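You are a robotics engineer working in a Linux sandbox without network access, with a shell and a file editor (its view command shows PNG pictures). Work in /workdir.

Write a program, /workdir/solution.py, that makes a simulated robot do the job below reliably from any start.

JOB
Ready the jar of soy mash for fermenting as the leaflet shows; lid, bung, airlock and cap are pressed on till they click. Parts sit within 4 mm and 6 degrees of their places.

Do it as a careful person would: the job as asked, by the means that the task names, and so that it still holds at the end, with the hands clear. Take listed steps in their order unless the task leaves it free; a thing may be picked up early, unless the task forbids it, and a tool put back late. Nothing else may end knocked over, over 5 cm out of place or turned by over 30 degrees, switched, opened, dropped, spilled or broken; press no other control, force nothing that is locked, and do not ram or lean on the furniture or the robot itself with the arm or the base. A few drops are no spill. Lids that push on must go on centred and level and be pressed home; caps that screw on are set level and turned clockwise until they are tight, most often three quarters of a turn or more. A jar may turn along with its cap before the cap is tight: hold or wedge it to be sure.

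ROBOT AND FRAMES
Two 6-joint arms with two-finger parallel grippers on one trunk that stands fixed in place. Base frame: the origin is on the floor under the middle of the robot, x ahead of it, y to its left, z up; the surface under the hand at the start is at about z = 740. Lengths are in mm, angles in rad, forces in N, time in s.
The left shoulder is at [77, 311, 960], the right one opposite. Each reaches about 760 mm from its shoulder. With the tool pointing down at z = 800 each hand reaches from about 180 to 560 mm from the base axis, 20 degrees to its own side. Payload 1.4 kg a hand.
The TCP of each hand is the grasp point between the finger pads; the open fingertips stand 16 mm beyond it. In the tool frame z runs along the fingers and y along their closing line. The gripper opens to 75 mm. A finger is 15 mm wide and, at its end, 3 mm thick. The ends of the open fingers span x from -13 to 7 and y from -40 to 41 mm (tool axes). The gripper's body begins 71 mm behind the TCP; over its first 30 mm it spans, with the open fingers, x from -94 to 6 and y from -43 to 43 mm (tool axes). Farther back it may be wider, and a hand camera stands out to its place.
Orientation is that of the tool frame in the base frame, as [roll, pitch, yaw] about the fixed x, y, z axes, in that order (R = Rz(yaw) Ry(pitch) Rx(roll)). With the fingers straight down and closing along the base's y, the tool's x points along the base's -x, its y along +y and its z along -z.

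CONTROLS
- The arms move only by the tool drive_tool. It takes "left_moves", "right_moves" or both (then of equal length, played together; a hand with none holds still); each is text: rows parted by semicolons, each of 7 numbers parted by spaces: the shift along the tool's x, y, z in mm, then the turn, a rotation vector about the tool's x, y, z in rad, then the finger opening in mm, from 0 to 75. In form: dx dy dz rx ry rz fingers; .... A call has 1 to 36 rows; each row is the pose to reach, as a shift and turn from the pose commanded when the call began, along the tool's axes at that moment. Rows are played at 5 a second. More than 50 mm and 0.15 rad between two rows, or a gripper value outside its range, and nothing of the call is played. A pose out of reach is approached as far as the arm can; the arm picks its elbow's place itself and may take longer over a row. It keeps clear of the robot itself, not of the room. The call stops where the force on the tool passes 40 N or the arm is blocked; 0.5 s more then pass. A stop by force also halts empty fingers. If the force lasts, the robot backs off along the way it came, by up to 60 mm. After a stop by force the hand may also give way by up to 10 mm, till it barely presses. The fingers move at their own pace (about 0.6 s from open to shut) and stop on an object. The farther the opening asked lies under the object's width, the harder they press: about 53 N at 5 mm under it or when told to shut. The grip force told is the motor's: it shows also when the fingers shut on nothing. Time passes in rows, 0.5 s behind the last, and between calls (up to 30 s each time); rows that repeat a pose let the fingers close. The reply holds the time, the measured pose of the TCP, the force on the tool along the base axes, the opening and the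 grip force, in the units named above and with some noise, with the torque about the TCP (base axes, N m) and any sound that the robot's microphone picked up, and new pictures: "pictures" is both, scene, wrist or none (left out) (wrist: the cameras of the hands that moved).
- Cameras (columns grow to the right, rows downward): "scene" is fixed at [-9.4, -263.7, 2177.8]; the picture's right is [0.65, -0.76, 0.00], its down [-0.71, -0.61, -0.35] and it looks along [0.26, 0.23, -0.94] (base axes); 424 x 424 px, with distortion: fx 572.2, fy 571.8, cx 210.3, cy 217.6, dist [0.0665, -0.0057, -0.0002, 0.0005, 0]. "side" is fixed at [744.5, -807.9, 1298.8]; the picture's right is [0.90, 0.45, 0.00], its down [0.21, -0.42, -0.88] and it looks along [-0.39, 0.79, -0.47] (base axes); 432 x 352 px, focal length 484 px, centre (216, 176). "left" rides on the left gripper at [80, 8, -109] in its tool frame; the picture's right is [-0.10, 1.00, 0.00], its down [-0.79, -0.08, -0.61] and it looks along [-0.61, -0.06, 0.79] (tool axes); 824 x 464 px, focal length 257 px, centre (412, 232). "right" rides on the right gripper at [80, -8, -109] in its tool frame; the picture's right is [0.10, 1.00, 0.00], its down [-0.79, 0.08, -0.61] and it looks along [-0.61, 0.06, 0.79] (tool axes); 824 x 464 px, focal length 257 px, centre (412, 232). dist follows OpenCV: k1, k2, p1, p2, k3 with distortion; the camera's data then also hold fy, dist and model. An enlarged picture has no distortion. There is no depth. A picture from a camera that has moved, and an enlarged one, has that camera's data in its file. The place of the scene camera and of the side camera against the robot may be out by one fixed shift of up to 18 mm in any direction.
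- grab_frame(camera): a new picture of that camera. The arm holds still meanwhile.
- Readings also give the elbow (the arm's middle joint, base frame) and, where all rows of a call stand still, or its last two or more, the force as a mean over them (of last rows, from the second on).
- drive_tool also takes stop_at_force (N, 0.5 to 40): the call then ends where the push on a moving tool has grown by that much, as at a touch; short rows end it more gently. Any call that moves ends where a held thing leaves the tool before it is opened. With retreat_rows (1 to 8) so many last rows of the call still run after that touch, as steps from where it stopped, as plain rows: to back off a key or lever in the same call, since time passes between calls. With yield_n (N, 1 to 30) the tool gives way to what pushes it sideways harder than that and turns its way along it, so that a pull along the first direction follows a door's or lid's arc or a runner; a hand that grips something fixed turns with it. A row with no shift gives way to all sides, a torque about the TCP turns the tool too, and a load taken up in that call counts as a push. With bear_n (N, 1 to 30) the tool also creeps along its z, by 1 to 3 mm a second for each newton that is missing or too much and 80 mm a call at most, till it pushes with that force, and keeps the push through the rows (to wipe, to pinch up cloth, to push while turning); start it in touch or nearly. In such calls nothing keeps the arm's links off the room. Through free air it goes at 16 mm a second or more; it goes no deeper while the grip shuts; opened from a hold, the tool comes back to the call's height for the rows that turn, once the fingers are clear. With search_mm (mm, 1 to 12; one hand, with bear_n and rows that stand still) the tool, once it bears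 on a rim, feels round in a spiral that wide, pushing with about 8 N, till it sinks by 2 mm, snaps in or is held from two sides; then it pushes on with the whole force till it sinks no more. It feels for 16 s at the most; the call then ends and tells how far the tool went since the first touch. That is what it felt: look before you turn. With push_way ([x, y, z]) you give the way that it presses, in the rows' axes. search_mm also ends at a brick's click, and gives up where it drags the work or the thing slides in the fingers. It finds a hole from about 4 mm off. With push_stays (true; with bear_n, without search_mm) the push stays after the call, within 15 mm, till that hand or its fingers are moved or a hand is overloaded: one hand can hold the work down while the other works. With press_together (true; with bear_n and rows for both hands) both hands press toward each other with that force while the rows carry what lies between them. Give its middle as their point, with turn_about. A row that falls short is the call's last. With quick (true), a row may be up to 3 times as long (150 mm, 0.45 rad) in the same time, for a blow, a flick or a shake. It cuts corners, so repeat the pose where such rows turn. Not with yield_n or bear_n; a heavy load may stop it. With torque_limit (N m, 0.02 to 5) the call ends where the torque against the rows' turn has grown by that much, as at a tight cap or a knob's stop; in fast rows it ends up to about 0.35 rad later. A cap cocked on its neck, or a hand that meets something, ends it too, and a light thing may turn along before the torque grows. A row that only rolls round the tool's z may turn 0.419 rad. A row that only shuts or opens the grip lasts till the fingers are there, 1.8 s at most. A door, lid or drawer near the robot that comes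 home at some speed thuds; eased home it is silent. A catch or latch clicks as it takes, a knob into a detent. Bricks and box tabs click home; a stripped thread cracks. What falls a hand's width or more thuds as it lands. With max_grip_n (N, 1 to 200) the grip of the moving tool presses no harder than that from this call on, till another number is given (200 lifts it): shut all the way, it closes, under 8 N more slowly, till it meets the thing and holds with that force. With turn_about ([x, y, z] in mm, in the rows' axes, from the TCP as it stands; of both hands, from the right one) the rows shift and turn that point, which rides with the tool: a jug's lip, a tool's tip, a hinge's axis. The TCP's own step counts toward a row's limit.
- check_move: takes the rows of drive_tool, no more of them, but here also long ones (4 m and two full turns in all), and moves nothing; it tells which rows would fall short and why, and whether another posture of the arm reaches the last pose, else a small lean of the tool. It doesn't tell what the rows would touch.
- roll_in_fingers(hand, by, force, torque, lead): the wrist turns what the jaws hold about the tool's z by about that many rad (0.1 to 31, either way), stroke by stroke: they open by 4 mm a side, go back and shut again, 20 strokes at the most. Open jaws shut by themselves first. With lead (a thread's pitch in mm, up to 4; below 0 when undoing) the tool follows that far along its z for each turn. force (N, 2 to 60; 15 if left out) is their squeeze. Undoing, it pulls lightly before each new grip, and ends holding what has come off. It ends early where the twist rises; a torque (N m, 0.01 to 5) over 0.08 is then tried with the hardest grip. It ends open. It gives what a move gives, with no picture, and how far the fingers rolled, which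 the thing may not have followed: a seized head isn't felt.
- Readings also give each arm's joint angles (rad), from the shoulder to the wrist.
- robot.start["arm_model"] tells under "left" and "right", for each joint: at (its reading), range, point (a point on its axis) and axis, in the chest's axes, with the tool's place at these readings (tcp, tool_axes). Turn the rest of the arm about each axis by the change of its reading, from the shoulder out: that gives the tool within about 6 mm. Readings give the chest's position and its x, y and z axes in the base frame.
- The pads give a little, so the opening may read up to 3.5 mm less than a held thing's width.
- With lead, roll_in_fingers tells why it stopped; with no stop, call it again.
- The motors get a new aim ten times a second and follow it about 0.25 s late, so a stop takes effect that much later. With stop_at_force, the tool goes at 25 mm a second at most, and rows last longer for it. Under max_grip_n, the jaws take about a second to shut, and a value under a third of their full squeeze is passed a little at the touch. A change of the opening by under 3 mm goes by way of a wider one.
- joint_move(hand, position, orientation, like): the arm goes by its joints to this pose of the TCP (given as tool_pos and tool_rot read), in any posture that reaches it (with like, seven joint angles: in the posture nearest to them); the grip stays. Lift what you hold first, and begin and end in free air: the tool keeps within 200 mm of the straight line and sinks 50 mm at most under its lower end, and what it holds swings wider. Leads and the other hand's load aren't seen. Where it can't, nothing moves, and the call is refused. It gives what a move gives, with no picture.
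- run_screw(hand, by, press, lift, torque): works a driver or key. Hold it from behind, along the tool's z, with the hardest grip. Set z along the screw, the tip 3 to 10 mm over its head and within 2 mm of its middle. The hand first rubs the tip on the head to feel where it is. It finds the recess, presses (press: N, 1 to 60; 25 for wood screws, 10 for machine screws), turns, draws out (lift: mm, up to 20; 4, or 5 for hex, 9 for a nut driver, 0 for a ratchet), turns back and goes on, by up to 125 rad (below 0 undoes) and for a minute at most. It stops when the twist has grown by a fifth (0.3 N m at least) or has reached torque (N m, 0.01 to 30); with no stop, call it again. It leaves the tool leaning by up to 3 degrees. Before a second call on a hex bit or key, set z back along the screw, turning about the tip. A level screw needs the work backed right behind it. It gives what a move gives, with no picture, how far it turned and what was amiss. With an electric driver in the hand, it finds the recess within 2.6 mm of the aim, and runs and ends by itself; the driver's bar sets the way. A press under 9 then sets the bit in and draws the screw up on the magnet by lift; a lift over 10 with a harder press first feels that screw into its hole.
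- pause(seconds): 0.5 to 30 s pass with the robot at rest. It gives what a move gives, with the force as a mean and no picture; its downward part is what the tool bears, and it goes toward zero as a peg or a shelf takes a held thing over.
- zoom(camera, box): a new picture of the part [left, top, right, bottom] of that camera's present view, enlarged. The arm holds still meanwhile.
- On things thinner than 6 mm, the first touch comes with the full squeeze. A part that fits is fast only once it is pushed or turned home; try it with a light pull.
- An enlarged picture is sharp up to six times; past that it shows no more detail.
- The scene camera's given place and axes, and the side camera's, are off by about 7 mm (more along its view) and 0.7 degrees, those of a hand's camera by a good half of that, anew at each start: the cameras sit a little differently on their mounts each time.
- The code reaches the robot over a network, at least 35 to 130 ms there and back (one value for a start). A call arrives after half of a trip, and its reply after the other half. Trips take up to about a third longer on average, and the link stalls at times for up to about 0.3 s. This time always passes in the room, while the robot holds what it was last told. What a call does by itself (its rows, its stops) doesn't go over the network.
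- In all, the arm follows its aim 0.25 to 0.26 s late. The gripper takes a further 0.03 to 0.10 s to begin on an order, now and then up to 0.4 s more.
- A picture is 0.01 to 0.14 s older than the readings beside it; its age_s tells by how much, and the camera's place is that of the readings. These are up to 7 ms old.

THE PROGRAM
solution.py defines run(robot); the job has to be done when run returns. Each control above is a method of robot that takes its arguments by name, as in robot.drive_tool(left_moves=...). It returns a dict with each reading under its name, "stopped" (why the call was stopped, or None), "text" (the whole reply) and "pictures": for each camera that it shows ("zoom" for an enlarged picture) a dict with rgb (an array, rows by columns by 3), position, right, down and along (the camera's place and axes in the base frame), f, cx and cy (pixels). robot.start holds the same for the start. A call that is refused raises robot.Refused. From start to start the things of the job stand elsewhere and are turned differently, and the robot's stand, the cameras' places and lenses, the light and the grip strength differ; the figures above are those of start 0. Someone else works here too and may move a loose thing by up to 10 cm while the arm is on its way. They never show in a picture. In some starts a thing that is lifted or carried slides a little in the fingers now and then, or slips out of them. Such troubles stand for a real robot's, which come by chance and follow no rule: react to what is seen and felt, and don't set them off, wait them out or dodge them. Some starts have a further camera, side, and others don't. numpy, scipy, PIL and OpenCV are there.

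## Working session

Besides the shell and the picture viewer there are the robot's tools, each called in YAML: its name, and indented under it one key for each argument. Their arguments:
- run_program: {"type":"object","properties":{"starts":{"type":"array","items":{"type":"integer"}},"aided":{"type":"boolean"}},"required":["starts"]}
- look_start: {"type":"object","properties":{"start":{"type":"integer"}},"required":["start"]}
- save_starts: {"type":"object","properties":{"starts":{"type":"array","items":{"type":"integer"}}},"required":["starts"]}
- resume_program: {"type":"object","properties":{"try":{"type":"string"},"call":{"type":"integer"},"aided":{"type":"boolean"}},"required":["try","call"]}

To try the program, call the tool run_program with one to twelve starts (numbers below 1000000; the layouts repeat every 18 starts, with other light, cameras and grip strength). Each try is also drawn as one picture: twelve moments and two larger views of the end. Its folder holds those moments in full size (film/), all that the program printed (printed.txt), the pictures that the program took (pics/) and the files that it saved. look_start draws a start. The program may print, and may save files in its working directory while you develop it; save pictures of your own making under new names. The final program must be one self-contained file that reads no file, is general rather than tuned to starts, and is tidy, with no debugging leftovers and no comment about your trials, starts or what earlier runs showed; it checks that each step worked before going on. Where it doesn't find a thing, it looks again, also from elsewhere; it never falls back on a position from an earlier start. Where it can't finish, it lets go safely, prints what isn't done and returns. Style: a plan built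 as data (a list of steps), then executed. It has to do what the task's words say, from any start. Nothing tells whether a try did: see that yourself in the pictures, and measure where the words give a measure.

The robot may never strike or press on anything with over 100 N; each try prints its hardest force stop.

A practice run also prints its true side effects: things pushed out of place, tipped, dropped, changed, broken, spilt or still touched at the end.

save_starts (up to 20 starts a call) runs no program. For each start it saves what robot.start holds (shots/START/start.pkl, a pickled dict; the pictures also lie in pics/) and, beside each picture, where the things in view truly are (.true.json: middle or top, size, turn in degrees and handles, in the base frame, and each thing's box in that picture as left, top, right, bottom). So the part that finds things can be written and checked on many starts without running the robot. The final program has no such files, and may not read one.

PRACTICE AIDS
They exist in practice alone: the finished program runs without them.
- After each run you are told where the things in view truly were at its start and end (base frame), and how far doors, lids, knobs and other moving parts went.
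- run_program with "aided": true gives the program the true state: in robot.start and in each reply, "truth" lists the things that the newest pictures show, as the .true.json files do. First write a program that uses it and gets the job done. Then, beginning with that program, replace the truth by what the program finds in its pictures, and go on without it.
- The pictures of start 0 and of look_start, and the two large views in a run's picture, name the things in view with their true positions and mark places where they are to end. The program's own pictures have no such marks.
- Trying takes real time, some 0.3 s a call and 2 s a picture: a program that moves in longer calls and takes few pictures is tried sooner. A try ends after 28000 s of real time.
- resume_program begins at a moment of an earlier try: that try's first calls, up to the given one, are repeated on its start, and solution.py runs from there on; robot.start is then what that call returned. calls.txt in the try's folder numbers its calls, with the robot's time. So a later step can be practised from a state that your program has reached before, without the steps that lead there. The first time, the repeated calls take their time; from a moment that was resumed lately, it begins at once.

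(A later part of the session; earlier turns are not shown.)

```bash
cd /workdir; cat src/50_arm.py src/60_bench.py
```

```text
# ---------------------------------------------------------------------------------- arms

GRIP_POINT = np.array([1.0, 0.0, 10.0])
FINGERTIP = np.array([6.0, 0.0, 16.0])
PALM = Shape(tube(0, 65, 0, 200))
PALM_SEAT = Pose([-44, 0, -271])
CAMERA_HOUSING = Shape(tube(0, 22, 0, 28))
CAMERA_HOUSING_SEAT = Pose([85, 0, -131])
TRUNK = [(Box(326, 960, 236), Pose([0, 0, TABLE]))] + [
    (Shape(tube(0, 64, 0, 270)), Pose([x, y, TABLE])) for x, y in ((60, 300), (0, 0), (60, -300))]
ARM_THICKNESS = 112
SHOULDER, WRIST = 1, 3


def hand_cloud(opening):
    """Points all over a hand, in the tool's frame."""
    sections = [Fingers(opening).section(side, back) for side in (1, -1) for back in (0, 4, 8, 13, 19, 26, 35, 46, 60, 78)]
    fingers = [np.linspace(corners[:2], corners[2:], int(np.ptp(corners[:, 0]) / 9) + 2).reshape(-1, 3) for corners in sections]
    palm = itertools.product(np.linspace(-94, 8, 6), np.linspace(-58, 58, 7), (-71, -103, -135))
    camera = itertools.product((25, 48, 71, 99), (-20, 0, 20), (-103, -131))
    wrist = itertools.product((-80, -8), (-40, 0, 40), (-170, -220, -270))
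    return np.vstack([*fingers, *palm, *camera, *wrist])


HAND_SWEEP = np.vstack([hand_cloud(opening) for opening in (0, 38, 75)])
HAND = Cloud(HAND_SWEEP)


def hand_screens(tool):
    return [(PALM, tool * PALM_SEAT), (CAMERA_HOUSING, tool * CAMERA_HOUSING_SEAT)]


class Arm:
    """Moves one arm to true tool poses, making up for its calibration and its joints' friction."""

    STIFFNESS = np.array([80, 80, 80, 10, 10, 10]) * 1000.0
    FRICTION = np.array([4.5, 14, 10, 9, 7, 6]) * 1e-3
    LEVERS = np.array([500, 450, 400, 300, 250, 200])

    def __init__(self, robot, side):
        self.robot, self.side = robot, side
        self.rig = ArmRig(robot.start, side)
        self.chain = self.rig.chain
        self.ways = np.ones(6)
        self.kicks = np.tile(1.4 * self.FRICTION, (2, 1))
        self.opening = 75.0
        self.clicked, self.latches = False, 0
        self.load = self.load_seat = self.hold = None
        self.outward = 1 if side == "left" else -1
        self.parking = Pose([280, 450 * self.outward, 990], tool_rotation(0, 0))
        self.read(robot.start)
        self.command, self.adrift = self.reading, True

    def anchor(self):
        """Commands the very pose that was last read, so that the rows to come have a known origin."""
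        angles = Rotation.from_matrix(self.reading.rotation).as_euler("xyz")
        with contextlib.suppress(self.robot.Refused):
            reply = self.robot.joint_move(hand=self.side, position=self.reading.position.tolist(),
                                          orientation=angles.tolist(), like=np.insert(self.joints, 2, 0).tolist())
            self.command, self.adrift = self.reading, False
            self.read(reply)

    def read(self, reply):
        rotation = Rotation.from_euler("xyz", reply[self.side + "_tool_rot"]).as_matrix()
        self.reading = Pose(reply[self.side + "_tool_pos"], rotation)
        coarse = np.array(reply[self.side + "_joint angles"])[Chain.JOINTS]
        self.joints = self.chain.inverse(self.reading, coarse)
        self.width = reply[self.side + "_gripper_width"]
        self.force = np.array(reply[self.side + "_wrist_force"])
        snaps = reply["text"].count("snap") + reply["text"].count("click")
        self.clicked |= snaps > 0
        self.latches += snaps - reply["text"].count("pop")

    @property
    def true_joints(self):
        return self.rig.true_joints(self.joints, self.ways)

    @property
    def posture(self):
        return self.joints.copy(), self.ways.copy()

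    @property
    def tool(self):
        return self.chain.forward(self.true_joints)[0]

    @property
    def cloud(self):
        """Points on the hand and its load, in the tool's frame."""
        if self.load is None:
            return hand_cloud(self.opening)
        return np.vstack([hand_cloud(self.width), self.load_seat.outward(self.load.shape.skin)])

    def elbow_room(self, joints, links):
        """The room that the arm would have at some joint angles, beside the links of the other."""
        return length(self.chain.links(joints)[:, None] - links).min() - ARM_THICKNESS

    def bearing(self, joints, point, force):
        """By how much the soft joints must be aimed past their places to lift a point of the tool with a force."""
        return self.chain.forward(joints, point)[1][2] * force / self.STIFFNESS

    def send(self, aims):
        """Plays the motors' aims, one a row, with the load's weight made up for and long steps divided."""
        if self.load:
            aims = [aim + self.bearing(aim, self.load_seat.at(self.load.shape.middle), self.load.weight) for aim in aims]
        poses, commands = [], [self.chain.forward(aim.clip(self.chain.low + 0.01, self.chain.high - 0.01))[0] for aim in aims]
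        for before, after in zip([self.command] + commands, commands):
            step = before.step_to(after)
            count = int(max(length(step[:3]) / 48, length(step[3:]) / 0.14)) + 1
            poses += [before.toward(after, i / count) for i in range(1, count)] + [after]
        for first in range(0, len(poses), 36):
            batch = poses[first:first + 36]
            steps = [self.command.inverse() * pose for pose in batch]
            rows = [np.r_[step.position, turn_vector(step.rotation), self.opening] for step in steps]
            text = "; ".join(" ".join(f"{number:.5f}" for number in row) for row in rows)
            try:
                reply = self.robot.drive_tool(**{self.side + "_moves": text})
            except self.robot.Refused as refusal:
                raise Setback(f"the {self.side} arm refused a move: {refusal}") from refusal
            self.read(reply)
            if reply["stopped"] or "out of reach" in reply["text"]:
                self.command, self.adrift = self.reading, True
                raise Setback(f"the {self.side} arm did not get there ({reply['stopped'] or 'out of reach'})")
            self.command = batch[-1]

    def follow(self, path):
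        """Leads the joints through true angles, each aimed past its goal by its friction while it moves."""
        last, aims, lead = self.true_joints, [], np.zeros(6)
        for joints in path:
            moving = abs(joints - last) > 3e-3
            self.ways = np.where(moving, np.sign(joints - last), self.ways)
            last, lead = np.where(moving, joints, last), np.where(moving, self.ways * self.FRICTION, lead)
            aims.append(self.rig.read_joints(joints, self.ways) + lead)
        self.send(aims + [aims[-1], aims[-1] - lead])

    def reach(self, goal):
        """The true joint angles for a tool pose, or None if it lies beyond comfortable reach."""
        joints = self.chain.solve(goal)
        return joints if joints is not None and self.chain.spare(joints - self.rig.values[:6]).min() > 0.08 else None

    def nearest(self, goal, joints):
        """The true joint angles, within the limits, that come nearest to a tool pose."""
        zeros = self.rig.values[:6]
        return self.chain.inverse(goal, joints, self.chain.low + zeros + 0.04, self.chain.high + zeros - 0.04)

    def travel(self, stations):
        """Goes through some sets of joint angles, easing in and out of each."""
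        if self.adrift:
            self.anchor()
        path = []
        for start, end in zip([self.true_joints] + stations, stations):
            shares = np.linspace(0, 1, int(length((end - start) * self.LEVERS) / 25) + 3)[1:]
            path += [start + (end - start) * share ** 2 * (3 - 2 * share) for share in shares]
        self.follow(path)

    def glide(self, goal, pace=8.0):
        """Goes to a pose along a straight line."""
        tool, joints, path = self.tool, self.true_joints, []
        distance = length(tool.step_to(goal) * [1, 1, 1, 200, 200, 200])
        for share in np.linspace(0, 1, int(distance / pace) + 2)[1:]:
            joints = self.nearest(tool.toward(goal, share), joints)
            path.append(joints)
        self.follow(path)

    def settle(self, goal, point, tolerance=0.4):
        """Brings a point of the tool onto its goal, sideways exactly. The wrist alone makes the last steps."""
        for _ in range(12):
            tool, jacobian = self.chain.forward(self.true_joints, point)
            miss, step = (tool * Pose(point)).step_to(goal * Pose(point)), np.zeros(6)
            if length(miss[:2]) > 4 or length(miss[3:5]) > 1.8 * DEGREE:
                step = np.linalg.solve(jacobian, miss)
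            elif length(miss[:2]) > tolerance or not -3 < miss[2] < 1.5:
                step[[1, 3, 4]] = np.linalg.lstsq(jacobian[:3, [1, 3, 4]], miss[:3], rcond=0.05)[0]
                step *= abs(step) * length(jacobian[:3].T) > [0, 1.5, 0, 0.6 * tolerance, 0.6 * tolerance, 0]
            if not step.any():
                return
            self.kick(step)

    def kick(self, step):
        """Moves sticking joints a little, by a short pulse whose size is learnt."""
        before, which = self.joints, ((step > 0).astype(int), np.arange(6))
        self.send([before + step + np.sign(step) * self.kicks[which]] + [before + step] * 2)
        gone = self.joints - before
        self.ways = np.where(abs(gone) > 4e-3, np.sign(gone), self.ways)
        short = np.clip((step - gone) * np.sign(step), -0.005, 0.005)
        self.kicks[which] = np.clip(self.kicks[which] + short, 0, 4 * self.FRICTION)

    def dip(self, depth, joint=SHOULDER):
        """Lowers the fingertips by one joint alone, while the others stick."""
        angle = depth / -self.chain.forward(self.true_joints, FINGERTIP)[1][2, joint] + self.FRICTION[joint]
        shares = np.linspace(0, 1, int(depth / 2) + 4)[1:]
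        self.ways[joint] = 1
        self.send([self.joints + np.eye(6)[joint] * angle * share for share in shares])

    def press(self, force, joint):
        """Bears straight down with the fingertips, led by one joint, with a force that swells and fades."""
        push, slip = self.bearing(self.true_joints, FINGERTIP, -force), np.eye(6)[joint] * self.FRICTION[joint]
        swell = [self.joints + push * share + slip for share in np.linspace(0, 1.25, 11).clip(max=1)]
        fade = [self.joints + push * share - slip for share in np.linspace(0.8, -0.2, 6).clip(0)]
        self.send(swell + fade + [self.joints])

    def comes_loose(self):
        """Lifts the load a little, which is a light pull if it is fast, and tells whether it came along."""
        start = self.tool
        self.glide(start.moved(16 * UP), 4)
        return self.tool.position[2] > start.position[2] + 6

    def set_fingers(self, opening):
        self.opening = float(np.clip(opening, 0, 75))
        self.send([self.joints] * 2)

    def grips(self, site):
        """Shuts the fingers and tells whether they have something as wide as a site between them."""
        self.set_fingers(0)
        return max(site.width - 5, 0.8) < self.width < site.width + 2
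# ---------------------------------------------------------------------------------- the bench

HOVER = 45
SLACK = 12.0  # how far from its last place a loose thing is looked for
SURPRISING = 30.0  # the squared distance, in standard deviations, from which a match belies a landmark
TOUCHING = -1000  # added to the margin of a way that would touch something


def raised(tool, height=HOVER):
    """A tool pose, lifted in the plane between its jaws."""
    jaws = tool.rotation[:, 1]
    return tool.moved(height * unit(UP - jaws * jaws[2]))


def clearance(cloud, tools, obstacles):
    """For each tool pose, the room that a cloud of points has to spare; farther from the fingertips it needs more."""
    points = np.array([tool.outward(cloud) for tool in tools])
    gaps = points[..., 2] - TABLE
    for body, pose in obstacles:
        gaps = np.minimum(gaps, body.distance(pose.inward(points)))
    return (gaps - 1 - 0.05 * np.maximum(16 - cloud[:, 2], 0)).min(1)


def route_margin(tools, gaps):
    """How much more room a way has than is wanted, which grows with the distance from its ends."""
    places = np.array([tool.position for tool in tools])
    from_ends = length(places - places[[0, -1], None])
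    wanted = gaps[[0, -1], None] + 0.15 * from_ends
    touches = (gaps < np.minimum(wanted[0], 0)) & (from_ends.min(0) > 12)
    return (gaps - wanted.min(0).clip(max=25)).min() + TOUCHING * touches.any()


def zoom_box(view, points, margin):
    """The part of a picture that holds some points and a margin in mm, enlarged six times at the most."""
    pixels = view.project(points)[0].clip(0, view.size)
    low, high = pixels.min(0), pixels.max(0)
    half = np.clip(((high - low + 2 * margin / view.grain(points.mean(0))) / view.size).max(), 1 / 6, 1) * view.size / 2
    middle = np.clip((low + high) / 2, half, view.size - half)
    return [round(float(value)) for value in (*(middle - half), *(middle + half))]


def seats_after(steps):
    """The jar and the parts that some steps put on it, with the heights of their feet over the table."""
    seats = {JAR: 0.0}
    for step in steps:
        if step.base in seats:
            seats[step.part] = seats[step.base] + step.seat
    return seats


def stacked(seats):
    """The shape of some parts together."""
    return Shape(*[outline + [0, seat] for thing, seat in seats.items() if not thing.clear for outline in thing.shape.outlines])


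class Bench:
    """Knows where everything is, looks with the cameras and moves the arms clear of it all."""

    SEARCH_ORDER = [LID, PLATE, RING, *WEIGHTS, CAP, FLOAT, BUNG, HIGH_POST, LOW_POST, AIRLOCK, THERMOMETER]

    def __init__(self, robot):
        self.robot = robot
        self.arms = [Arm(robot, side) for side in ("left", "right")]
        self.scene = FixedRig(robot.start["pictures"]["scene"])
        self.calibration = Calibration([self.scene] + [arm.rig for arm in self.arms])
        self.overview, self.fixtures = None, []
        self.marks, self.done = {}, []
        self.tried, self.refuted = [], []  # tool poses used in this step; places where its part was not found

    def other(self, arm):
        return self.arms[self.arms[0] is arm]

    def pose(self, thing):
        for arm in self.arms:
            if arm.load is thing:
                return arm.tool * arm.load_seat
        return self.marks[thing].pose

    @property
    def assembly(self):
        return seats_after(self.done)

    @property
    def clicked(self):
        return any(arm.clicked for arm in self.arms)

    def forget_clicks(self):
        for arm in self.arms:
            arm.clicked = False

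    def stand(self, thing, position, doubt=2.0):
        """Gives a thing a new landmark, upright and at a well known height."""
        self.marks[thing] = Landmark(Pose(position), doubt, 0.7, 0.007)

    def shift_assembly(self, leader, shift):
        """Where the jar or a part on it was found to have moved, all the rest has gone along."""
        if leader in self.assembly and length(shift) > 4:
            for thing in [*self.assembly, SLEEVE]:
                if thing in self.marks and thing is not leader:
                    self.stand(thing, self.pose(thing).position + shift * [1, 1, 0], 4)

    def complete(self, step):
        self.stand(step.part, self.pose(step.part).position)
        self.done.append(step)
        self.tried, self.refuted = [], []
        self.forget_clicks()

    def obstacles(self, without=None):
        bulk = {JAR: GLASS, CAP: TOWER if CAP in self.assembly else CAP.shape}
        return TRUNK + self.fixtures + [(bulk.get(thing, thing.shape), self.pose(thing))
                                        for thing in self.marks if thing is not without]

    def screens(self, seen):
        """What can hide a thing. The sleeve is too faint to be measured through the glass."""
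        return [(GLASS if (thing, seen) == (JAR, SLEEVE) else thing.shape, self.pose(thing))
                for thing in self.marks if thing is not seen and not thing.clear]

    def adjust(self):
        self.calibration.adjust()
        self.fixtures = self.overview.fixtures()

    def survey(self):
        """Parks the arms and finds everything anew from above, except for the jar if that is still in its place."""
        self.park()
        self.overview = Survey(take_overview(self.robot, "scene", self.scene))
        self.overview.find_boards()
        kept = [arm.load for arm in self.arms] + [*self.assembly, SLEEVE] * self.jar_in_place()
        self.marks = {thing: mark for thing, mark in self.marks.items() if thing in kept}
        self.search(self.overview, self.refuted)

    def seek(self, thing):
        """Makes sure that a thing's place is known; if need be, the hands' cameras look down on the table for it."""
        for arm in self.arms:
            if thing not in self.marks and not arm.load:
                self.move(self.other(arm), self.other(arm).parking)
                self.move(arm, Pose([400, 200 * arm.outward, 985], tool_rotation(0, -25 * DEGREE)))
                survey = Survey(take_overview(self.robot, arm.side, arm.rig, arm.posture))
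                survey.view.screens.append((Fingers(arm.width), arm.tool))
                self.search(survey, [])
        if thing not in self.marks:
            raise Setback(f"the {thing.name} is not to be seen")

    def jar_in_place(self):
        if not self.assembly.keys() <= self.marks.keys():
            return False
        shapes = stacked(seats_after(self.done)), stacked(seats_after(PLAN[:len(self.done) + 1]))
        return any(match.quality > 0.55 for shape in shapes
                   for match in find_shape(self.overview.view, shape, self.pose(JAR), 5, 3, 0.01))

    def search(self, survey, refuted):
        """Finds the things whose places are not known in a picture from above."""
        for thing in self.marks:
            survey.strike(thing.shape, self.pose(thing))
        if JAR not in self.marks:
            self.find_loose(survey, LID, 0.8, refuted)  # first, as it looks much like the jar
            self.find_assembly(survey)
        if JAR in self.marks:
            survey.strike(GLASS, self.pose(JAR))
            self.find_sleeve(survey)
        for step in PLAN[len(self.done):][:1]:
            if step.base in self.marks:
                survey.strike(step.part.shape, Pose(self.pose(step.base).at(step.seat)))
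        for thing in self.SEARCH_ORDER:
            if thing is RING:
                survey.find_leaflet()
            self.find_loose(survey, thing, 0.4 if survey is self.overview else 0.6, refuted)
        self.adjust()

    def enter(self, survey, thing, shape, mark, match):
        self.marks[thing] = mark
        self.calibration.add(survey.view, mark, match)
        survey.strike(shape, match.pose)
        survey.view.screens.append((shape, mark.pose))

    def find_loose(self, survey, thing, least_quality, refuted):
        if thing in self.marks or thing in self.assembly:
            return
        match = survey.search(thing.shape, thing.colour.likeness(survey.tints), thing.rests)
        if match.quality >= least_quality:
            mark = self.overview.landmark(survey.view, thing.shape, match.pose, 25 * DEGREE)
            if all(length(mark.pose.at(thing.shape.middle) - place) > 12 for place in refuted):
                self.enter(survey, thing, thing.shape, mark, match)

    def find_assembly(self, survey):
        """Finds the jar with all that is on it."""
        shape = stacked(self.assembly)
        likeness = np.max([thing.colour.likeness(survey.tints) for thing in self.assembly if thing.shape.radius > 25], 0)
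        match = survey.search(shape, likeness, [0], 0.02)
        if match is not NO_MATCH:
            jar = Pose(set_down(survey.view, shape, turned(shape, match.pose, UP), TABLE + shape.corners[:, 1].min()).position)
            for thing, seat in self.assembly.items():
                self.stand(thing, jar.at(seat), 8)
            self.enter(survey, JAR, shape, Landmark(jar, 20, 0.5, 0.003), match)

    def find_sleeve(self, survey):
        jar = self.pose(JAR)
        match = NO_MATCH if SLEEVE in self.marks else survey.search_sleeve(jar)
        if match is not NO_MATCH:
            place = jar.position + SLEEVE_OFFSET * unit((match.pose.position - jar.position) * [1, 1, 0])
            self.enter(survey, SLEEVE, SLEEVE.shape, Landmark(Pose(place), 20, 0.5, 0.003), match)

    def frame(self, arm):
        """The geometry of the picture that a hand's camera would take now."""
        return View(self.robot.start["pictures"][arm.side], arm.rig, arm.posture)

    def photograph(self, arm, box):
        return View(self.robot.zoom(camera=arm.side, box=box)["pictures"]["zoom"], arm.rig, arm.posture)

    def calibrate(self):
        """Seats each hand's camera by its fingertips, and has it look over the table from several sides."""
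        for arm in self.arms:
            tips = arm.tool.outward(np.vstack([Fingers(arm.width).section(side, 0) for side in (1, -1)]))
            shift = find_fingertips(self.photograph(arm, zoom_box(self.frame(arm), tips, 20)), arm.tool, arm.width)
            if shift is not None:
                arm.rig.rough_seat = arm.rig.rough_seat.moved(shift @ arm.tool.rotation)
            for x, y, azimuth, pitch in (420, 330, 0, 12), (340, 260, 15, 30), (420, 170, -35, 28):
                self.move(arm, Pose([x, y * arm.outward, 940], tool_rotation(azimuth * arm.outward * DEGREE, pitch * DEGREE)))
                self.look(arm)
            self.move(arm, arm.parking)

    def look(self, arm, wanted=(), loose=False):
        """Measures all that a hand's camera shows around the wanted things; gives the quality of each sighting."""
        frame = self.frame(arm)
        box = [0, 0, *frame.size.tolist()]
        if wanted:
            doubt = max(self.calibration.uncertainty(frame, self.marks[thing]).diagonal()[:3].max() for thing in wanted) ** 0.5
            points = np.vstack([self.pose(thing).outward(thing.shape.skin) for thing in wanted])
            leeway = max(SLACK + 2 * abs(thing.shape.bulk - thing.shape.middle) for thing in wanted) if loose else 0
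            box = zoom_box(frame, points, 3 + 3 * doubt + leeway)
        view = self.photograph(arm, box)
        hands = [(Fingers(hand.width), hand.tool) for hand in self.arms] + hand_screens(self.other(arm).tool)
        found = {}
        for thing in sorted(self.marks, key=lambda thing: (thing not in wanted, -thing.shape.size)):
            view.screens = hands + self.screens(thing)
            middle, skin = self.pose(thing).at(thing.shape.middle), self.pose(thing).outward(thing.shape.skin)
            if view.grain(middle) > thing.shape.size / 14 or view.shows(skin).mean() < (0.15 if thing in wanted else 0.5):
                continue
            match = self.sight_loose(view, thing) if loose and thing in wanted else self.sight(view, thing)
            if match.quality > (0.4 if thing in wanted else 0.55):
                self.calibration.add(view, self.marks[thing], match)
                found[thing] = match.quality
                if len(found) < 3 and not wanted:
                    self.adjust()
        view.rgb = None
        self.adjust()
        return found

    def matches(self, view, thing, slack=0.0):
        """The matches for a thing as far around its landmark as that is uncertain, and some slack more."""
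        mark = self.marks[thing]
        covariance, ray = self.calibration.uncertainty(view, mark), unit(mark.pose.position - view.pose.position)
        spread = np.sqrt(covariance.diagonal())
        return find_shape(view, thing.shape, mark.pose, min(3 * spread[:3].max() + slack, 45),
                          np.sqrt(ray @ covariance[:3, :3] @ ray) + slack / 4, np.median(spread[3:]) + slack / 400)

    def sight(self, view, thing):
        """The best match for a thing that agrees with its landmark."""
        rated = [(match, self.calibration.surprise(view, self.marks[thing], match)) for match in self.matches(view, thing)]
        rated = [(match.quality - surprise / 300, match) for match, surprise in rated if surprise < SURPRISING]
        return max(rated, key=lambda result: result[0], default=(0, NO_MATCH))[1]

    def sight_loose(self, view, thing):
        """The best match for a thing that may have shifted or tipped; if it has, it gets a new landmark."""
        mark, shape = self.marks[thing], thing.shape
        match = best_of(self.matches(view, thing, SLACK))
        grounded = shape.lowest(mark.pose)[2] < BOARD_TOP + 15
        if grounded and match.quality < 0.8:
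            floor = self.overview.floor(view, shape, mark.pose)[0]
            match = best_of([match] + find_resting(view, shape, mark.pose.at(shape.bulk), thing.rests, floor))
        if match.quality < 0.6:
            return NO_MATCH
        if mark not in self.calibration.landmarks or self.calibration.surprise(view, mark, match) > SURPRISING:
            self.marks[thing] = (self.overview.landmark(view, shape, match.pose, 4 * DEGREE) if grounded
                                 else Landmark(match.pose, 20, 4, 0.25))
        return match

    def lift(self, arm, least):
        """Raises a hand straight up, until it and its load are clear of all things; an empty hand then opens."""
        tools = [raised(arm.tool, min(height, HOVER)).moved(UP * max(height - HOVER, 0)) for height in range(least, 140, 5)]
        tools = list(itertools.takewhile(lambda tool: arm.reach(tool) is not None, tools)) or tools[:1]
        gaps = clearance(arm.cloud if arm.load else HAND_SWEEP, tools, self.obstacles(without=arm.load))
        arm.glide(tools[np.argmax(gaps.clip(max=15))], 6)
        if not arm.load and arm.opening < 75:
            arm.set_fingers(75)

    def route(self, arm, goal, joints):
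        """The margin and the stations of the lowest way to a pose that keeps an arm and its load well clear."""
        other, cloud = self.other(arm), arm.cloud
        surroundings, links = (self.obstacles(without=arm.load), [(HAND, other.tool)]), other.chain.links(other.true_joints)
        best, most = None, -np.inf
        for detour, level in itertools.product(([], [arm.chain.solve(arm.parking)]), TABLE + np.arange(0, 360, 40)):
            up, over = (arm.nearest(pose.moved(UP * max(level - pose.position[2], 0)), near)
                        for pose, near in ((arm.tool, arm.true_joints), (goal, joints)))
            legs = list(itertools.pairwise([arm.true_joints, up, *detour, over, joints]))
            path = np.vstack([np.linspace(start, end, int(length((end - start) * arm.LEVERS) / 12) + 2) for start, end in legs])
            tools = [arm.chain.lay_out(between)[0] for between in path]
            gaps = [clearance(cloud, tools, obstacles) for obstacles in surroundings]
            gaps.append(np.array([arm.elbow_room(between, links) for between in path]))
            margin = min(route_margin(tools, some) for some in gaps)
            if margin > most + 1:
                best, most = [end for start, end in legs if abs(end - start).max() > 0.005], margin
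            if most > -2:
                break
        return most, best

    def move(self, arm, goal, make_way=True):
        """Takes a hand to a pose; the other hand is parked if it is in the way."""
        joints = arm.chain.solve(goal)
        if joints is None:
            raise Setback(f"the {arm.side} arm cannot reach that far")
        if abs(joints - arm.true_joints).max() < 0.025:
            return
        margin, stations = self.route(arm, goal, joints)
        if margin < TOUCHING / 2 and make_way:
            self.move(self.other(arm), self.other(arm).parking, make_way=False)
            margin, stations = self.route(arm, goal, joints)
        if margin < TOUCHING / 2 and goal is not arm.parking:
            raise Setback(f"the {arm.side} arm has no clear way")
        arm.travel(stations)

    def park(self):
        for arm in sorted(self.arms, key=lambda arm: -arm.tool.position[2]):
            self.move(arm, arm.parking)
```

```bash
cd /workdir; cat src/70_planning.py src/90_run.py src/35_world.py src/40_survey.py src/30_cameras.py
```

```text
# ---------------------------------------------------------------------------------- planning

GAPE = 10.0  # by how much the fingers stand wider than a part, before they take it
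AWKWARD = 12.0  # the cost from which it may pay to lay a part down and take it anew


@dataclass(frozen=True, eq=False)
class Hold:
    """A way to hold a part: at a site, with the tool pitched against the part's axis."""

    site: Site
    pitch: float

    def tool(self, pose, spin):
        rotation = pose.rotation @ tool_rotation(spin, self.pitch)
        return Pose(pose.at(self.site.height) + rotation @ ([0, self.site.aside, 0] - GRIP_POINT), rotation)


@dataclass
class Transfer:
    """Which arm takes a part how, and the tool's poses where it picks it up and lets it go."""

    cost: float
    arm: Arm
    hold: Hold
    pick: Pose
    place: Pose
    final: bool = True


def possible_holds(part):
    """The holds in which only the pads touch the part."""
    holds = [Hold(site, pitch * DEGREE) for site in part.sites for pitch in range(-180, 180, 6)]
    lifted = Pose(UP * 1000)
    return [hold for hold in holds
            if clearance(hand_cloud(hold.site.width + GAPE), [hold.tool(lifted, 0.0)], [(part.shape, lifted)])[0] > 0]


def likeness(tool, other):
    """One for the same tool pose, fading within some 40 mm and 20 degrees."""
    return np.exp(8 * ((tool.rotation * other.rotation).sum() - 3) - (length(tool.position - other.position) / 40) ** 2)


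def rate_holds(bench, arm, part, pose, holds, gape=GAPE, hover=HOVER):
    """For each hold that can be had with a part at a pose: its cost and the tool's pose, at the best spin."""
    spins = np.arctan2(pose.axis[1], pose.axis[0]) + all_round(30)
    obstacles = [(body, frame) for body, frame in bench.obstacles(without=part)
                 if length(frame.position - pose.position) < 260 + body.size]
    rated = {}
    for hold in holds:
        tools, costs = [], []
        for tool in (hold.tool(pose, spin) for spin in spins):
            if tool.axis[2] > -0.03 or abs(tool.rotation[2, 1]) > 0.45:
                continue
            joints = arm.reach(tool)
            above = None if joints is None else arm.reach(raised(tool, hover))
            if above is not None:
                spare = np.minimum(arm.chain.spare(joints), arm.chain.spare(above)).clip(0.05)
                tools.append(tool)
                costs.append(((0.15 / spare) ** 2).sum() + 0.4 * (joints[4] - np.pi / 2) ** 2 + 0.2 * joints[5] ** 2
                             + (tool.rotation[2, 1] / 0.3) ** 2 + (min(tool.position[1] * arm.outward - 50, 0) / 120) ** 2
                             + 2 * sum(likeness(tool, tried) for tried in bench.tried))
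        if tools:
            cloud = hand_cloud(hold.site.width + gape)
            gaps = clearance(cloud, tools + [raised(tool, 20) for tool in tools], obstacles).reshape(2, -1).min(0)
            costs = np.where(gaps > 0, costs + 4 / (2 + abs(gaps)), np.inf)
            if np.isfinite(costs.min()):
                rated[hold] = costs.min(), tools[costs.argmin()]
    return rated


def over_base(bench, step, height):
    """The upright pose of a step's part over the mouth of its base, with its foot at a height."""
    return Pose(bench.pose(step.base).at(step.entry) + UP * (height - step.entry))


def staging_poses(bench, arm, part):
    """Poses in which a part could be laid down on bare table, to be taken anew."""
    obstacles = bench.obstacles(without=part)
    places = [np.array([x, y * arm.outward, TABLE]) for x in (280, 330, 380, 430) for y in range(0, 560, 40)]
    room = [min(body.distance(frame.inward(place + 8 * UP + 55 * heading(all_round(12)))).min()
                for body, frame in obstacles) for place in places]
    places = [place for place, gap in zip(places, room) if gap > 25]
    places.sort(key=lambda place: length(place - [340, 330 * arm.outward, TABLE]))
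    return [resting(part.shape, place, axis, TABLE + 1) for place in places[:12:3] for axis in tilted_axes(part.rests, 12)]


def rate_places(bench, arm, step, holds):
    """For each hold in which an arm can do a step: its cost and the tool's pose where the part may be let go."""
    rated = rate_holds(bench, arm, step.part, over_base(bench, step, step.seat + step.slide), holds, 6, step.depth + 35)
    return {hold: (cost + hold.site.cost + ((hold.pitch - 0.6) / 0.35) ** 2, tool) for hold, (cost, tool) in rated.items()}


def plan_transfer(bench, step):
    """The best way to bring a part to its place; if no one hold serves at both ends, to a better pose on the table."""
    part, holds = step.part, possible_holds(step.part)
    places = {arm: rate_places(bench, arm, step, holds) for arm in bench.arms}
    transfers = [Transfer(cost + places[arm][hold][0], arm, hold, tool, places[arm][hold][1]) for arm in bench.arms
                 for hold, (cost, tool) in rate_holds(bench, arm, part, bench.pose(part), places[arm]).items()]
    for arm in bench.arms if all(transfer.cost > AWKWARD for transfer in transfers) else []:
        picks = rate_holds(bench, arm, part, bench.pose(part), holds)
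        for pose in staging_poses(bench, arm, part) if picks else []:
            onward = [cost + places[heir][hold][0] for heir in bench.arms
                      for hold, (cost, _) in rate_holds(bench, heir, part, pose, places[heir]).items()]
            for hold, (cost, tool) in (rate_holds(bench, arm, part, pose, picks) if onward else {}).items():
                cost += picks[hold][0] + min(onward) + AWKWARD / 2
                transfers.append(Transfer(cost, arm, hold, picks[hold][1], tool, final=False))
    if not transfers:
        raise Setback(f"the {part.name} cannot be taken as it lies")
    return min(transfers, key=lambda transfer: transfer.cost)


def share_seen(eye, points, screens):
    return 1 - np.any([body.hides(pose.inward(eye), pose.inward(points)) for body, pose in screens], 0).mean()


def watch_post(bench, step, transfer):
    """A pose for the free hand from which it sees the part meet its base, across the working hand's view."""
    worker, watcher, part, base = transfer.arm, bench.other(transfer.arm), step.part.shape, step.base.shape
    held, working = over_base(bench, step, step.entry + 3), transfer.place.moved(UP * (step.depth + 3))
    screens = [(body, pose) for body, pose in bench.screens(step.base) if body is not part]
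    screens += hand_screens(working) + [(Fingers(transfer.hold.site.width), working)]
    sights = [(held.outward(part.skin), screens)] + [
        (bench.pose(step.base).outward(base.skin[base.skin[:, 2] >= share * base.height]), screens + [(part, held)])
        for share in (0, 0.7)]
    passed = transfer.place, working, worker.tool, raised(working)
    obstacles = bench.obstacles() + [(HAND, tool) for tool in passed]
    links = np.vstack([worker.chain.links(worker.nearest(tool, worker.true_joints)) for tool in passed])
    own_view = unit(held.position - (working * worker.rig.seat).position)
    posts = []
    for azimuth, elevation, distance in itertools.product(np.arange(-130, 31, 10) * DEGREE * watcher.outward,
                                                          np.array([18, 28, 38, 50]) * DEGREE, (300, 360)):
        view = heading(azimuth) * np.cos(elevation) - UP * np.sin(elevation)
        eye, rotation = held.position - distance * view, tool_rotation(azimuth, 58 * DEGREE - elevation)
        tool = Pose(eye - rotation @ watcher.rig.seat.position, rotation)
        joints = watcher.reach(tool)
        if joints is None or min(clearance(hand_cloud(75), [tool], obstacles)[0], watcher.elbow_room(joints, links)) < 20:
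            continue
        seen = np.prod([0.05 + share_seen(eye, points, hiding) for points, hiding in sights])
        effort = distance / 2000 + length(tool.position - watcher.tool.position) / 5000
        posts.append((seen * length(np.cross(own_view, view)) * np.cos(elevation) * np.exp(-2 * effort), tool))
    if not posts:
        raise Setback(f"there is no place from which to watch the {step.base.name}")
    return most_promising(posts, 1)[0]
# ---------------------------------------------------------------------------------- the job

TROUBLES = Setback, ValueError, ArithmeticError, cv2.error


def persist(bench, action, *arguments):
    """Tries an action until it works, and tells whether it did. Each new try starts from a fresh survey."""
    for setbacks in range(6):
        try:
            if setbacks:
                withdraw(bench)
                bench.survey()
            action(bench, *arguments)
            return True
        except (*TROUBLES, bench.robot.Refused) as trouble:
            print(f"Setback: {trouble}.")
    return False


def prepare(bench):
    if bench.overview is None:
        bench.survey()
    bench.calibrate()
    bench.seek(JAR)


def finish(bench):
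    """Lays down what a hand still holds, and takes both hands clear."""
    for arm in bench.arms:
        if arm.load:
            put_aside(bench, arm)
    bench.park()


def carry_out(bench, plan):
    for step in plan:
        if not persist(bench, fit, step):
            return
        bench.complete(step)


def report(bench, cleared):
    undone = [str(step) for step in PLAN[len(bench.done):]]
    if sum(arm.latches for arm in bench.arms) < sum(bool(step.press) for step in bench.done):
        undone.append("press home a part that was heard to pop loose again")
    if not cleared:
        undone.append("take the hands clear")
    print("Not done: " + "; ".join(undone) + "." if undone else "The jar is ready.")


def run(robot):
    bench = Bench(robot)
    if persist(bench, prepare):
        carry_out(bench, PLAN)
    report(bench, persist(bench, finish))
class Landmark:
    """A body at rest, with what was believed of its pose before any picture measured it."""

    def __init__(self, pose, sideways=20.0, height=5.0, tilt=0.3):
        self.pose = self.belief = pose
        self.spread = np.array([sideways, sideways, height, tilt, tilt, tilt])


class Calibration:
    """Estimates the rigs' unknowns, each picture's own error and the landmarks' poses from all sightings."""

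    def __init__(self, rigs):
        self.rigs, self.landmarks, self.sightings = rigs, [], {}
        self.adjust()

    @staticmethod
    def sensitivity(camera, effect, landmark):
        """How a landmark's pose before a camera changes with the rig's, the picture's and its own unknowns."""
        lever = np.eye(6)
        lever[:3, 3:] = -skew(landmark.pose.position - camera.position)
        return np.hstack([-lever @ effect, -lever, np.eye(6)])

    def uncertainty(self, view, landmark):
        """The covariance of a landmark's pose as the camera of a view would see it."""
        owners = view.rig, view, landmark
        covariance = np.diag(np.concatenate([owner.spread for owner in owners]) ** 2)
        known = np.concatenate([[owner in self.slots] * len(owner.spread) for owner in owners])
        columns = np.concatenate([self.slots[owner] for owner in owners if owner in self.slots])
        covariance[np.ix_(known, known)] = self.covariance[np.ix_(columns, columns)]
        jacobian = self.sensitivity(*view.rig.camera(view.posture), landmark)
        return jacobian @ covariance @ jacobian.T

    def surprise(self, view, landmark, match):
        """The squared distance of a match from a landmark, in standard deviations."""
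        error = misfit(landmark.pose, match.pose)
        return error @ np.linalg.solve(self.uncertainty(view, landmark) + match.covariance, error)

    def add(self, view, landmark, match):
        if landmark not in self.landmarks:
            self.landmarks.append(landmark)
        to_camera = np.kron(np.eye(2), view.pose.rotation.T)
        whitening = np.linalg.inv(np.linalg.cholesky(to_camera @ match.covariance @ to_camera.T))
        self.sightings.setdefault(view, []).append((landmark, view.pose.inverse() * match.pose, whitening))

    def adjust(self):
        """Three Gauss-Newton steps, the later ones distrusting sightings that do not fit."""
        owners = [*self.rigs, *self.sightings, *self.landmarks]
        ends = np.cumsum([len(owner.spread) for owner in owners])
        self.slots = {owner: np.arange(end - len(owner.spread), end) for owner, end in zip(owners, ends)}
        spread = np.concatenate([owner.spread for owner in owners])
        for leniency in (1e4, 50.0, 20.0):
            pull = ([rig.usual - rig.values for rig in self.rigs] + [-view.values for view in self.sightings]
                    + [misfit(mark.pose, mark.belief) for mark in self.landmarks])
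            normal, gradient = np.eye(len(spread)), np.concatenate(pull) / spread
            for view, sightings in self.sightings.items():
                camera, effect = view.rig.camera(view.posture)
                camera = camera.moved(view.values[:3], view.values[3:])
                to_camera = np.kron(np.eye(2), camera.rotation.T)
                for landmark, seen, whitening in sightings:
                    columns = np.concatenate([self.slots[owner] for owner in (view.rig, view, landmark)])
                    error = whitening @ to_camera @ misfit(landmark.pose, camera * seen)
                    jacobian = whitening @ to_camera @ self.sensitivity(camera, effect, landmark) * spread[columns]
                    trust = 1 / (1 + error @ error / leniency)
                    normal[np.ix_(columns, columns)] += trust * jacobian.T @ jacobian
                    gradient[columns] += trust * jacobian.T @ error
            step = np.linalg.solve(normal, gradient) * spread
            for owner in [*self.rigs, *self.sightings]:
                owner.values = owner.values + step[self.slots[owner]]
            for landmark in self.landmarks:
                landmark.pose = landmark.pose.moved(*step[self.slots[landmark]].reshape(2, 3))
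        self.covariance = np.linalg.inv(normal) * np.outer(spread, spread)
        for view in self.sightings:
            view.pose = view.rig.camera(view.posture)[0].moved(view.values[:3], view.values[3:])
# ---------------------------------------------------------------------------------- the table from above

WORK_AREA = np.array([[170, -640], [780, -640], [780, 580], [300, 580]], float)
BOARD_TOP = TABLE + 10


def take_overview(robot, camera, rig, posture=None):
    """One sharp picture of the work area, pieced together from enlargements by a camera that looks down on it."""
    frame = View(robot.grab_frame(camera=camera)["pictures"][camera], rig, posture)
    corners = np.vstack([np.c_[WORK_AREA, np.full(4, TABLE + height)] for height in (0, 80)])
    outline = cv2.convexHull(np.clip(frame.project(corners)[0], 0, frame.size).astype(np.float32))
    low, high = outline.min((0, 1)), outline.max((0, 1))
    scale = frame.grain(corners.mean(0)) / 0.8
    tile = frame.size / scale
    counts = np.maximum(np.ceil((high - low - 0.06 * tile) / (0.94 * tile)).astype(int), 1)
    centre = (frame.centre + 0.5 - low) * scale
    mosaic = np.zeros((*((high - low) * scale).astype(int)[::-1], 3), np.uint8)
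    for cell in itertools.product(*map(range, counts)):
        middle = (low + high) / 2 + (cell - (counts - 1) / 2) * 0.94 * tile
        first = np.clip(middle - tile / 2, 0, frame.size - tile)
        square = (first + np.array([[0, 0], [1, 0], [1, 1], [0, 1]]) * tile).astype(np.float32)
        if cv2.intersectConvexConvex(outline, square)[0] < 0.03 * tile.prod():
            continue
        piece = robot.zoom(camera=camera, box=[round(float(v)) for v in (*first, *(first + tile))])["pictures"]["zoom"]
        seen = frame.rgb[int(first[1]):int(first[1] + tile[1]), int(first[0]):int(first[0] + tile[0])]
        shrunk = cv2.resize(piece["rgb"], seen.shape[1::-1], interpolation=cv2.INTER_AREA)
        gain = 0.8 * np.median((seen + 1.0) / (shrunk + 1.0), (0, 1))
        ratio = frame.focal * scale / piece["f"]
        shift = centre - 0.5 - ratio * (np.array([piece["cx"], piece["cy"]]) - 0.5)
        cv2.warpAffine(cv2.transform(piece["rgb"], np.diag(gain)), np.c_[np.eye(2) * ratio, shift], mosaic.shape[1::-1],
                       mosaic, cv2.INTER_CUBIC, cv2.BORDER_TRANSPARENT)
    return View({"rgb": mosaic, "f": frame.focal * scale, "cx": centre[0], "cy": centre[1]}, rig, posture)


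def largest_patches(mask, least):
    """The pixels of each connected patch that has at least so many, largest first."""
    _, labels, stats, _ = cv2.connectedComponentsWithStats(mask.astype(np.uint8))
    order = 1 + np.argsort(-stats[1:, cv2.CC_STAT_AREA])
    return [np.argwhere(labels == label)[:, ::-1] for label in order if stats[label, cv2.CC_STAT_AREA] >= least]


def highest_peaks(picture, width, count):
    """The rows and columns of a picture's highest local maxima."""
    peaks = np.argwhere(picture == cv2.dilate(picture, np.ones((width, width), np.uint8)))
    return peaks[np.argsort(-picture[tuple(peaks.T)])[:count]]


class Survey:
    """Searches an overview for things by colour and outline. What is found is struck from the search."""

    def __init__(self, view):
        self.view, self.wood, self.paper = view, [], []
        logs = np.log(cv2.GaussianBlur(view.rgb, (0, 0), 1).astype(np.float32) + 5)
        self.tints = np.dstack([logs[..., 0] - logs[..., 1], logs[..., 2] - logs[..., 1], logs[..., 1]])
        self.free = np.zeros(view.rgb.shape[:2], np.float32)
        self.paint(view.project(np.c_[WORK_AREA, np.full(4, TABLE)])[0], 1)
        self.grain = view.grain(np.r_[WORK_AREA.mean(0), TABLE])
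        samples = self.tints[::8, ::8][self.free[::8, ::8] > 0]
        cloth = np.percentile(samples, [25, 50, 50], axis=0).diagonal()
        for _ in range(12):
            cloth = np.average(samples, 0, np.exp(-0.5 * length((samples - cloth) / [0.05, 0.05, 0.4]) ** 2))
        self.tints -= cloth
        self.ground = np.maximum(CLOTH.likeness(self.tints), WOOD.likeness(self.tints))
        table = np.vstack(largest_patches(self.thick(CLOTH.likeness(self.tints) * self.free > 0.7, 15), 20000 / self.grain ** 2))
        self.free[:] = 0
        self.paint(table, 1)

    def paint(self, pixels, value):
        cv2.fillConvexPoly(self.free, cv2.convexHull(np.round(pixels).astype(np.int32)), value)

    def thick(self, mask, width):
        """The parts of a mask that are at least so many mm wide."""
        radius = width / 2 / self.grain
        core = cv2.distanceTransform(mask.astype(np.uint8), cv2.DIST_L2, 5) > radius
        return cv2.distanceTransform((~core).astype(np.uint8), cv2.DIST_L2, 5) <= radius + 1

    def strike(self, shape, pose):
        """Takes the place of a body from the search; a ring leaves its middle free."""
        pixels = self.view.project(pose.outward(shape.skin))[0].reshape(-1, 16, 2)
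        for i in range(16):
            self.paint(pixels[:, [i - 1, i]].reshape(-1, 2), 0)

    def find_boards(self):
        wood = self.thick(~self.thick(WOOD.likeness(self.tints) * self.free < 0.4, 9), 16)
        self.wood = [cv2.convexHull(pixels.astype(np.float32))[:, 0] for pixels in largest_patches(wood, 20000 / self.grain ** 2)]

    def find_leaflet(self):
        paper = self.thick(~self.thick(WHITE.likeness(self.tints) * self.free < 0.4, 4), 7)
        for pixels in largest_patches(paper, 8000 / self.grain ** 2):
            points = self.view.at_height(pixels, TABLE)
            if np.percentile(points[:, 0], 1) > 520 and np.ptp(points[:, 1]) > 200:
                self.paint(pixels, 0)
                self.paper = [pixels[::20]]
                return

    def boards(self):
        """The wooden boards, as (box, pose) pairs."""
        rectangles = [cv2.minAreaRect(self.view.at_height(pixels, BOARD_TOP)[:, :2].astype(np.float32)) for pixels in self.wood]
        return [(Box(*sides, 20), Pose([*middle, TABLE], turn(angle * DEGREE * UP)))
                for middle, sides, angle in rectangles if min(sides) > 120 and middle[0] < 680]

    def fixtures(self):
        """The boards, and the leaflet that leans back behind the jar, as (box, pose) pairs."""
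        fixtures = self.boards()
        for pixels in self.paper:
            points = self.view.at_height(pixels, TABLE)
            front = np.percentile(points[:, 0], 1)
            across = points[points[:, 0] < front + 40, 1]
            foot = Pose([front, (across.min() + across.max()) / 2, TABLE], turn([0, 15 * DEGREE, 0]))
            fixtures.append((Box(100, np.ptp(across), 280), foot * Pose([50, 0, 140])))
        return fixtures

    def floor(self, view, shape, pose):
        """The height of the ground under a body that a view shows at a pose, and whether that ground is level."""
        place = set_down(view, shape, pose, TABLE + 5).at(shape.middle)
        aside = min([board.distance(frame.inward(place) * [1, 1, 0]) for board, frame in self.boards()], default=0)
        return BOARD_TOP if aside < 0 else TABLE, aside <= -10 or aside > shape.radius + 8

    def landmark(self, view, shape, pose, lean):
        """A landmark for a body that a view shows at a pose, right to about a lean, set down on what lies under it."""
        floor, level = self.floor(view, shape, pose)
        if level and abs(pose.axis[2]) > np.cos(lean):
            return Landmark(set_down(view, shape, turned(shape, pose, UP * np.sign(pose.axis[2])), floor), 20, 0.5, 0.005)
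        return Landmark(set_down(view, shape, pose, floor), 20, 4, 0.25)

    def likely_places(self, shape, likeness, count):
        """The pixels around which most of a colour lies, in a patch of a body's size with bare ground about it."""
        def blur(picture, reach):
            return cv2.GaussianBlur(cv2.resize(picture, None, fx=0.25, fy=0.25, interpolation=cv2.INTER_AREA),
                                    (0, 0), reach / self.grain / 4)

        score = blur(likeness, 0.75 * shape.radius) * blur(self.ground, 1.5 * shape.size) ** 2
        return [4 * peak[::-1] + 1.5 for peak in highest_peaks(score, 7, count) if score[tuple(peak)] > 0.002]

    def mean_at(self, picture, pixels):
        columns, rows = np.clip(np.round(pixels), 0, self.view.size - 1).astype(int).T
        return picture[rows, columns].mean()

    def best_match(self, shape, likeness, ranked, lean, apart=True):
        """Refines the most promising poses, and keeps the one whose edges and colour agree best."""
        best, most = NO_MATCH, 0.15
        for pose in most_promising(ranked, 5):
            match = fit_edges(self.view, shape, pose, 10 + 70 * lean, lean)
            if match.quality < 0.4:
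                continue
            inside = self.view.project(match.pose.outward(shape.filling))[0]
            _, rim, normals, _ = self.view.edges(shape, match.pose, 3)
            open_ground = np.maximum(*(self.mean_at(self.ground, rim + side * normals) for side in (4, -4))) if apart else 1
            merit = match.quality * np.sqrt(self.mean_at(likeness, inside) * open_ground) * (1.15 if match.pose.tilt < 0.5 else 1)
            if merit > most:
                best, most = match, merit
        return best

    def search(self, shape, likeness, tilts, lean=0.3):
        """Finds a body that rests within a lean of one of the tilts, given how likely each pixel belongs to it."""
        likeness = (1 - self.ground) * likeness
        likeness *= self.free * np.where(self.thick(likeness > 0.2, 2.7 * shape.radius), 0.1, 1)
        ranked, floor = [], TABLE + 5
        for pixel in self.likely_places(shape, likeness, 6):
            place = self.view.at_height(pixel, floor + min(shape.middle, 1.2 * shape.radius))
            poses = [resting(shape, place, axis, floor) for axis in tilted_axes(tilts, shape.size)]
            ranked += slide_outlines(self.view, shape, poses, 0.8 * shape.size, likeness)
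        return self.best_match(shape, likeness, ranked, lean)

    def search_sleeve(self, jar):
        """Finds the sleeve on its circle round the jar."""
        likeness = SLEEVE.colour.likeness(self.tints) * np.maximum(self.free, 0.5)
        poses = [Pose(jar.position + SLEEVE_OFFSET * heading(side)) for side in all_round(60)]
        ranked = [slide_outlines(self.view, SLEEVE.shape, [pose], 4, likeness)[0] for pose in poses]
        return self.best_match(SLEEVE.shape, likeness, ranked, 0.02, apart=False)
# ---------------------------------------------------------------------------------- calibration

def stated_pose(picture):
    axes = np.transpose([picture["right"], picture["down"], picture["along"]])
    return Pose(picture["position"], Rotation.from_matrix(axes).as_matrix())


class FixedRig:
    """A fixed camera. Its unknowns are a shift and a turn against its stated pose."""

    UNSTEADINESS = np.r_[[0.3] * 3, [0.02 * DEGREE] * 3]

    def __init__(self, picture):
        self.stated = stated_pose(picture)
        self.usual = np.zeros(6)
        self.spread = np.r_[[12.0] * 3, [0.6 * DEGREE] * 3]
        self.values = self.usual.copy()

    def camera(self, _posture):
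        """The camera's true pose, and how that changes with the unknowns."""
        return self.stated.moved(self.values[:3], self.values[3:]), np.eye(6)


class ArmRig:
    """An arm with its camera. Its unknowns are each joint's zero, sag and play, and the camera's seat.

    A posture is a pair: the joint angles as read, and the way (+1 or -1) that each joint moved last.
    """

    UNSTEADINESS = np.r_[[0.7] * 3, [0.25 * DEGREE] * 3]

    def __init__(self, start, side):
        self.chain = Chain(start, side)
        tool = Pose(start[side + "_tool_pos"], Rotation.from_euler("xyz", start[side + "_tool_rot"]).as_matrix())
        self.rough_seat = tool.inverse() * stated_pose(start["pictures"][side])
        zero, zero_spread = np.zeros(6), np.array([0.5, 0.4, 0.4, 2.2, 2.2, 2.2]) * DEGREE
        sag, sag_spread = np.array([0, 1.2, 1.2, 2, 2, 0]) * 1e-5, np.array([0.01, 0.6, 0.6, 2, 2, 0.01]) * 1e-5
        play, play_spread = np.array([2, 0, 0, 0, 0, 0]) * 1e-3, np.array([1, 0.5, 0.5, 1, 1.5, 1.5]) * 1e-3
        self.usual = np.r_[zero, sag, play, np.zeros(6)]
        self.spread = np.r_[zero_spread, sag_spread, play_spread, [0.5] * 3, [0.3 * DEGREE] * 3]
        self.values = self.usual.copy()

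    @property
    def seat(self):
        return Pose(self.values[18:21], turn(self.values[21:])) * self.rough_seat

    def errors(self, joints, ways):
        """The matrix that takes zeros, sags and plays to what the joints truly have beyond their readings."""
        levers = -self.chain.forward(joints)[1][2]
        return np.hstack([np.eye(6), np.diag(levers), -np.diag(ways)])

    def true_joints(self, joints, ways):
        return joints + self.errors(joints, ways) @ self.values[:18]

    def read_joints(self, true_joints, ways):
        guess = true_joints - self.values[:6]
        return true_joints - self.errors(guess, ways) @ self.values[:18]

    def camera(self, posture):
        """The camera's true pose, and how that changes with the unknowns."""
        errors = self.errors(*posture)
        tool, jacobian = self.chain.forward(posture[0] + errors @ self.values[:18])
        camera = tool * self.seat
        effect = np.hstack([jacobian @ errors, np.kron(np.eye(2), tool.rotation)])
        effect[:3] -= skew(camera.position - tool.position) @ effect[3:]
        return camera, effect
```

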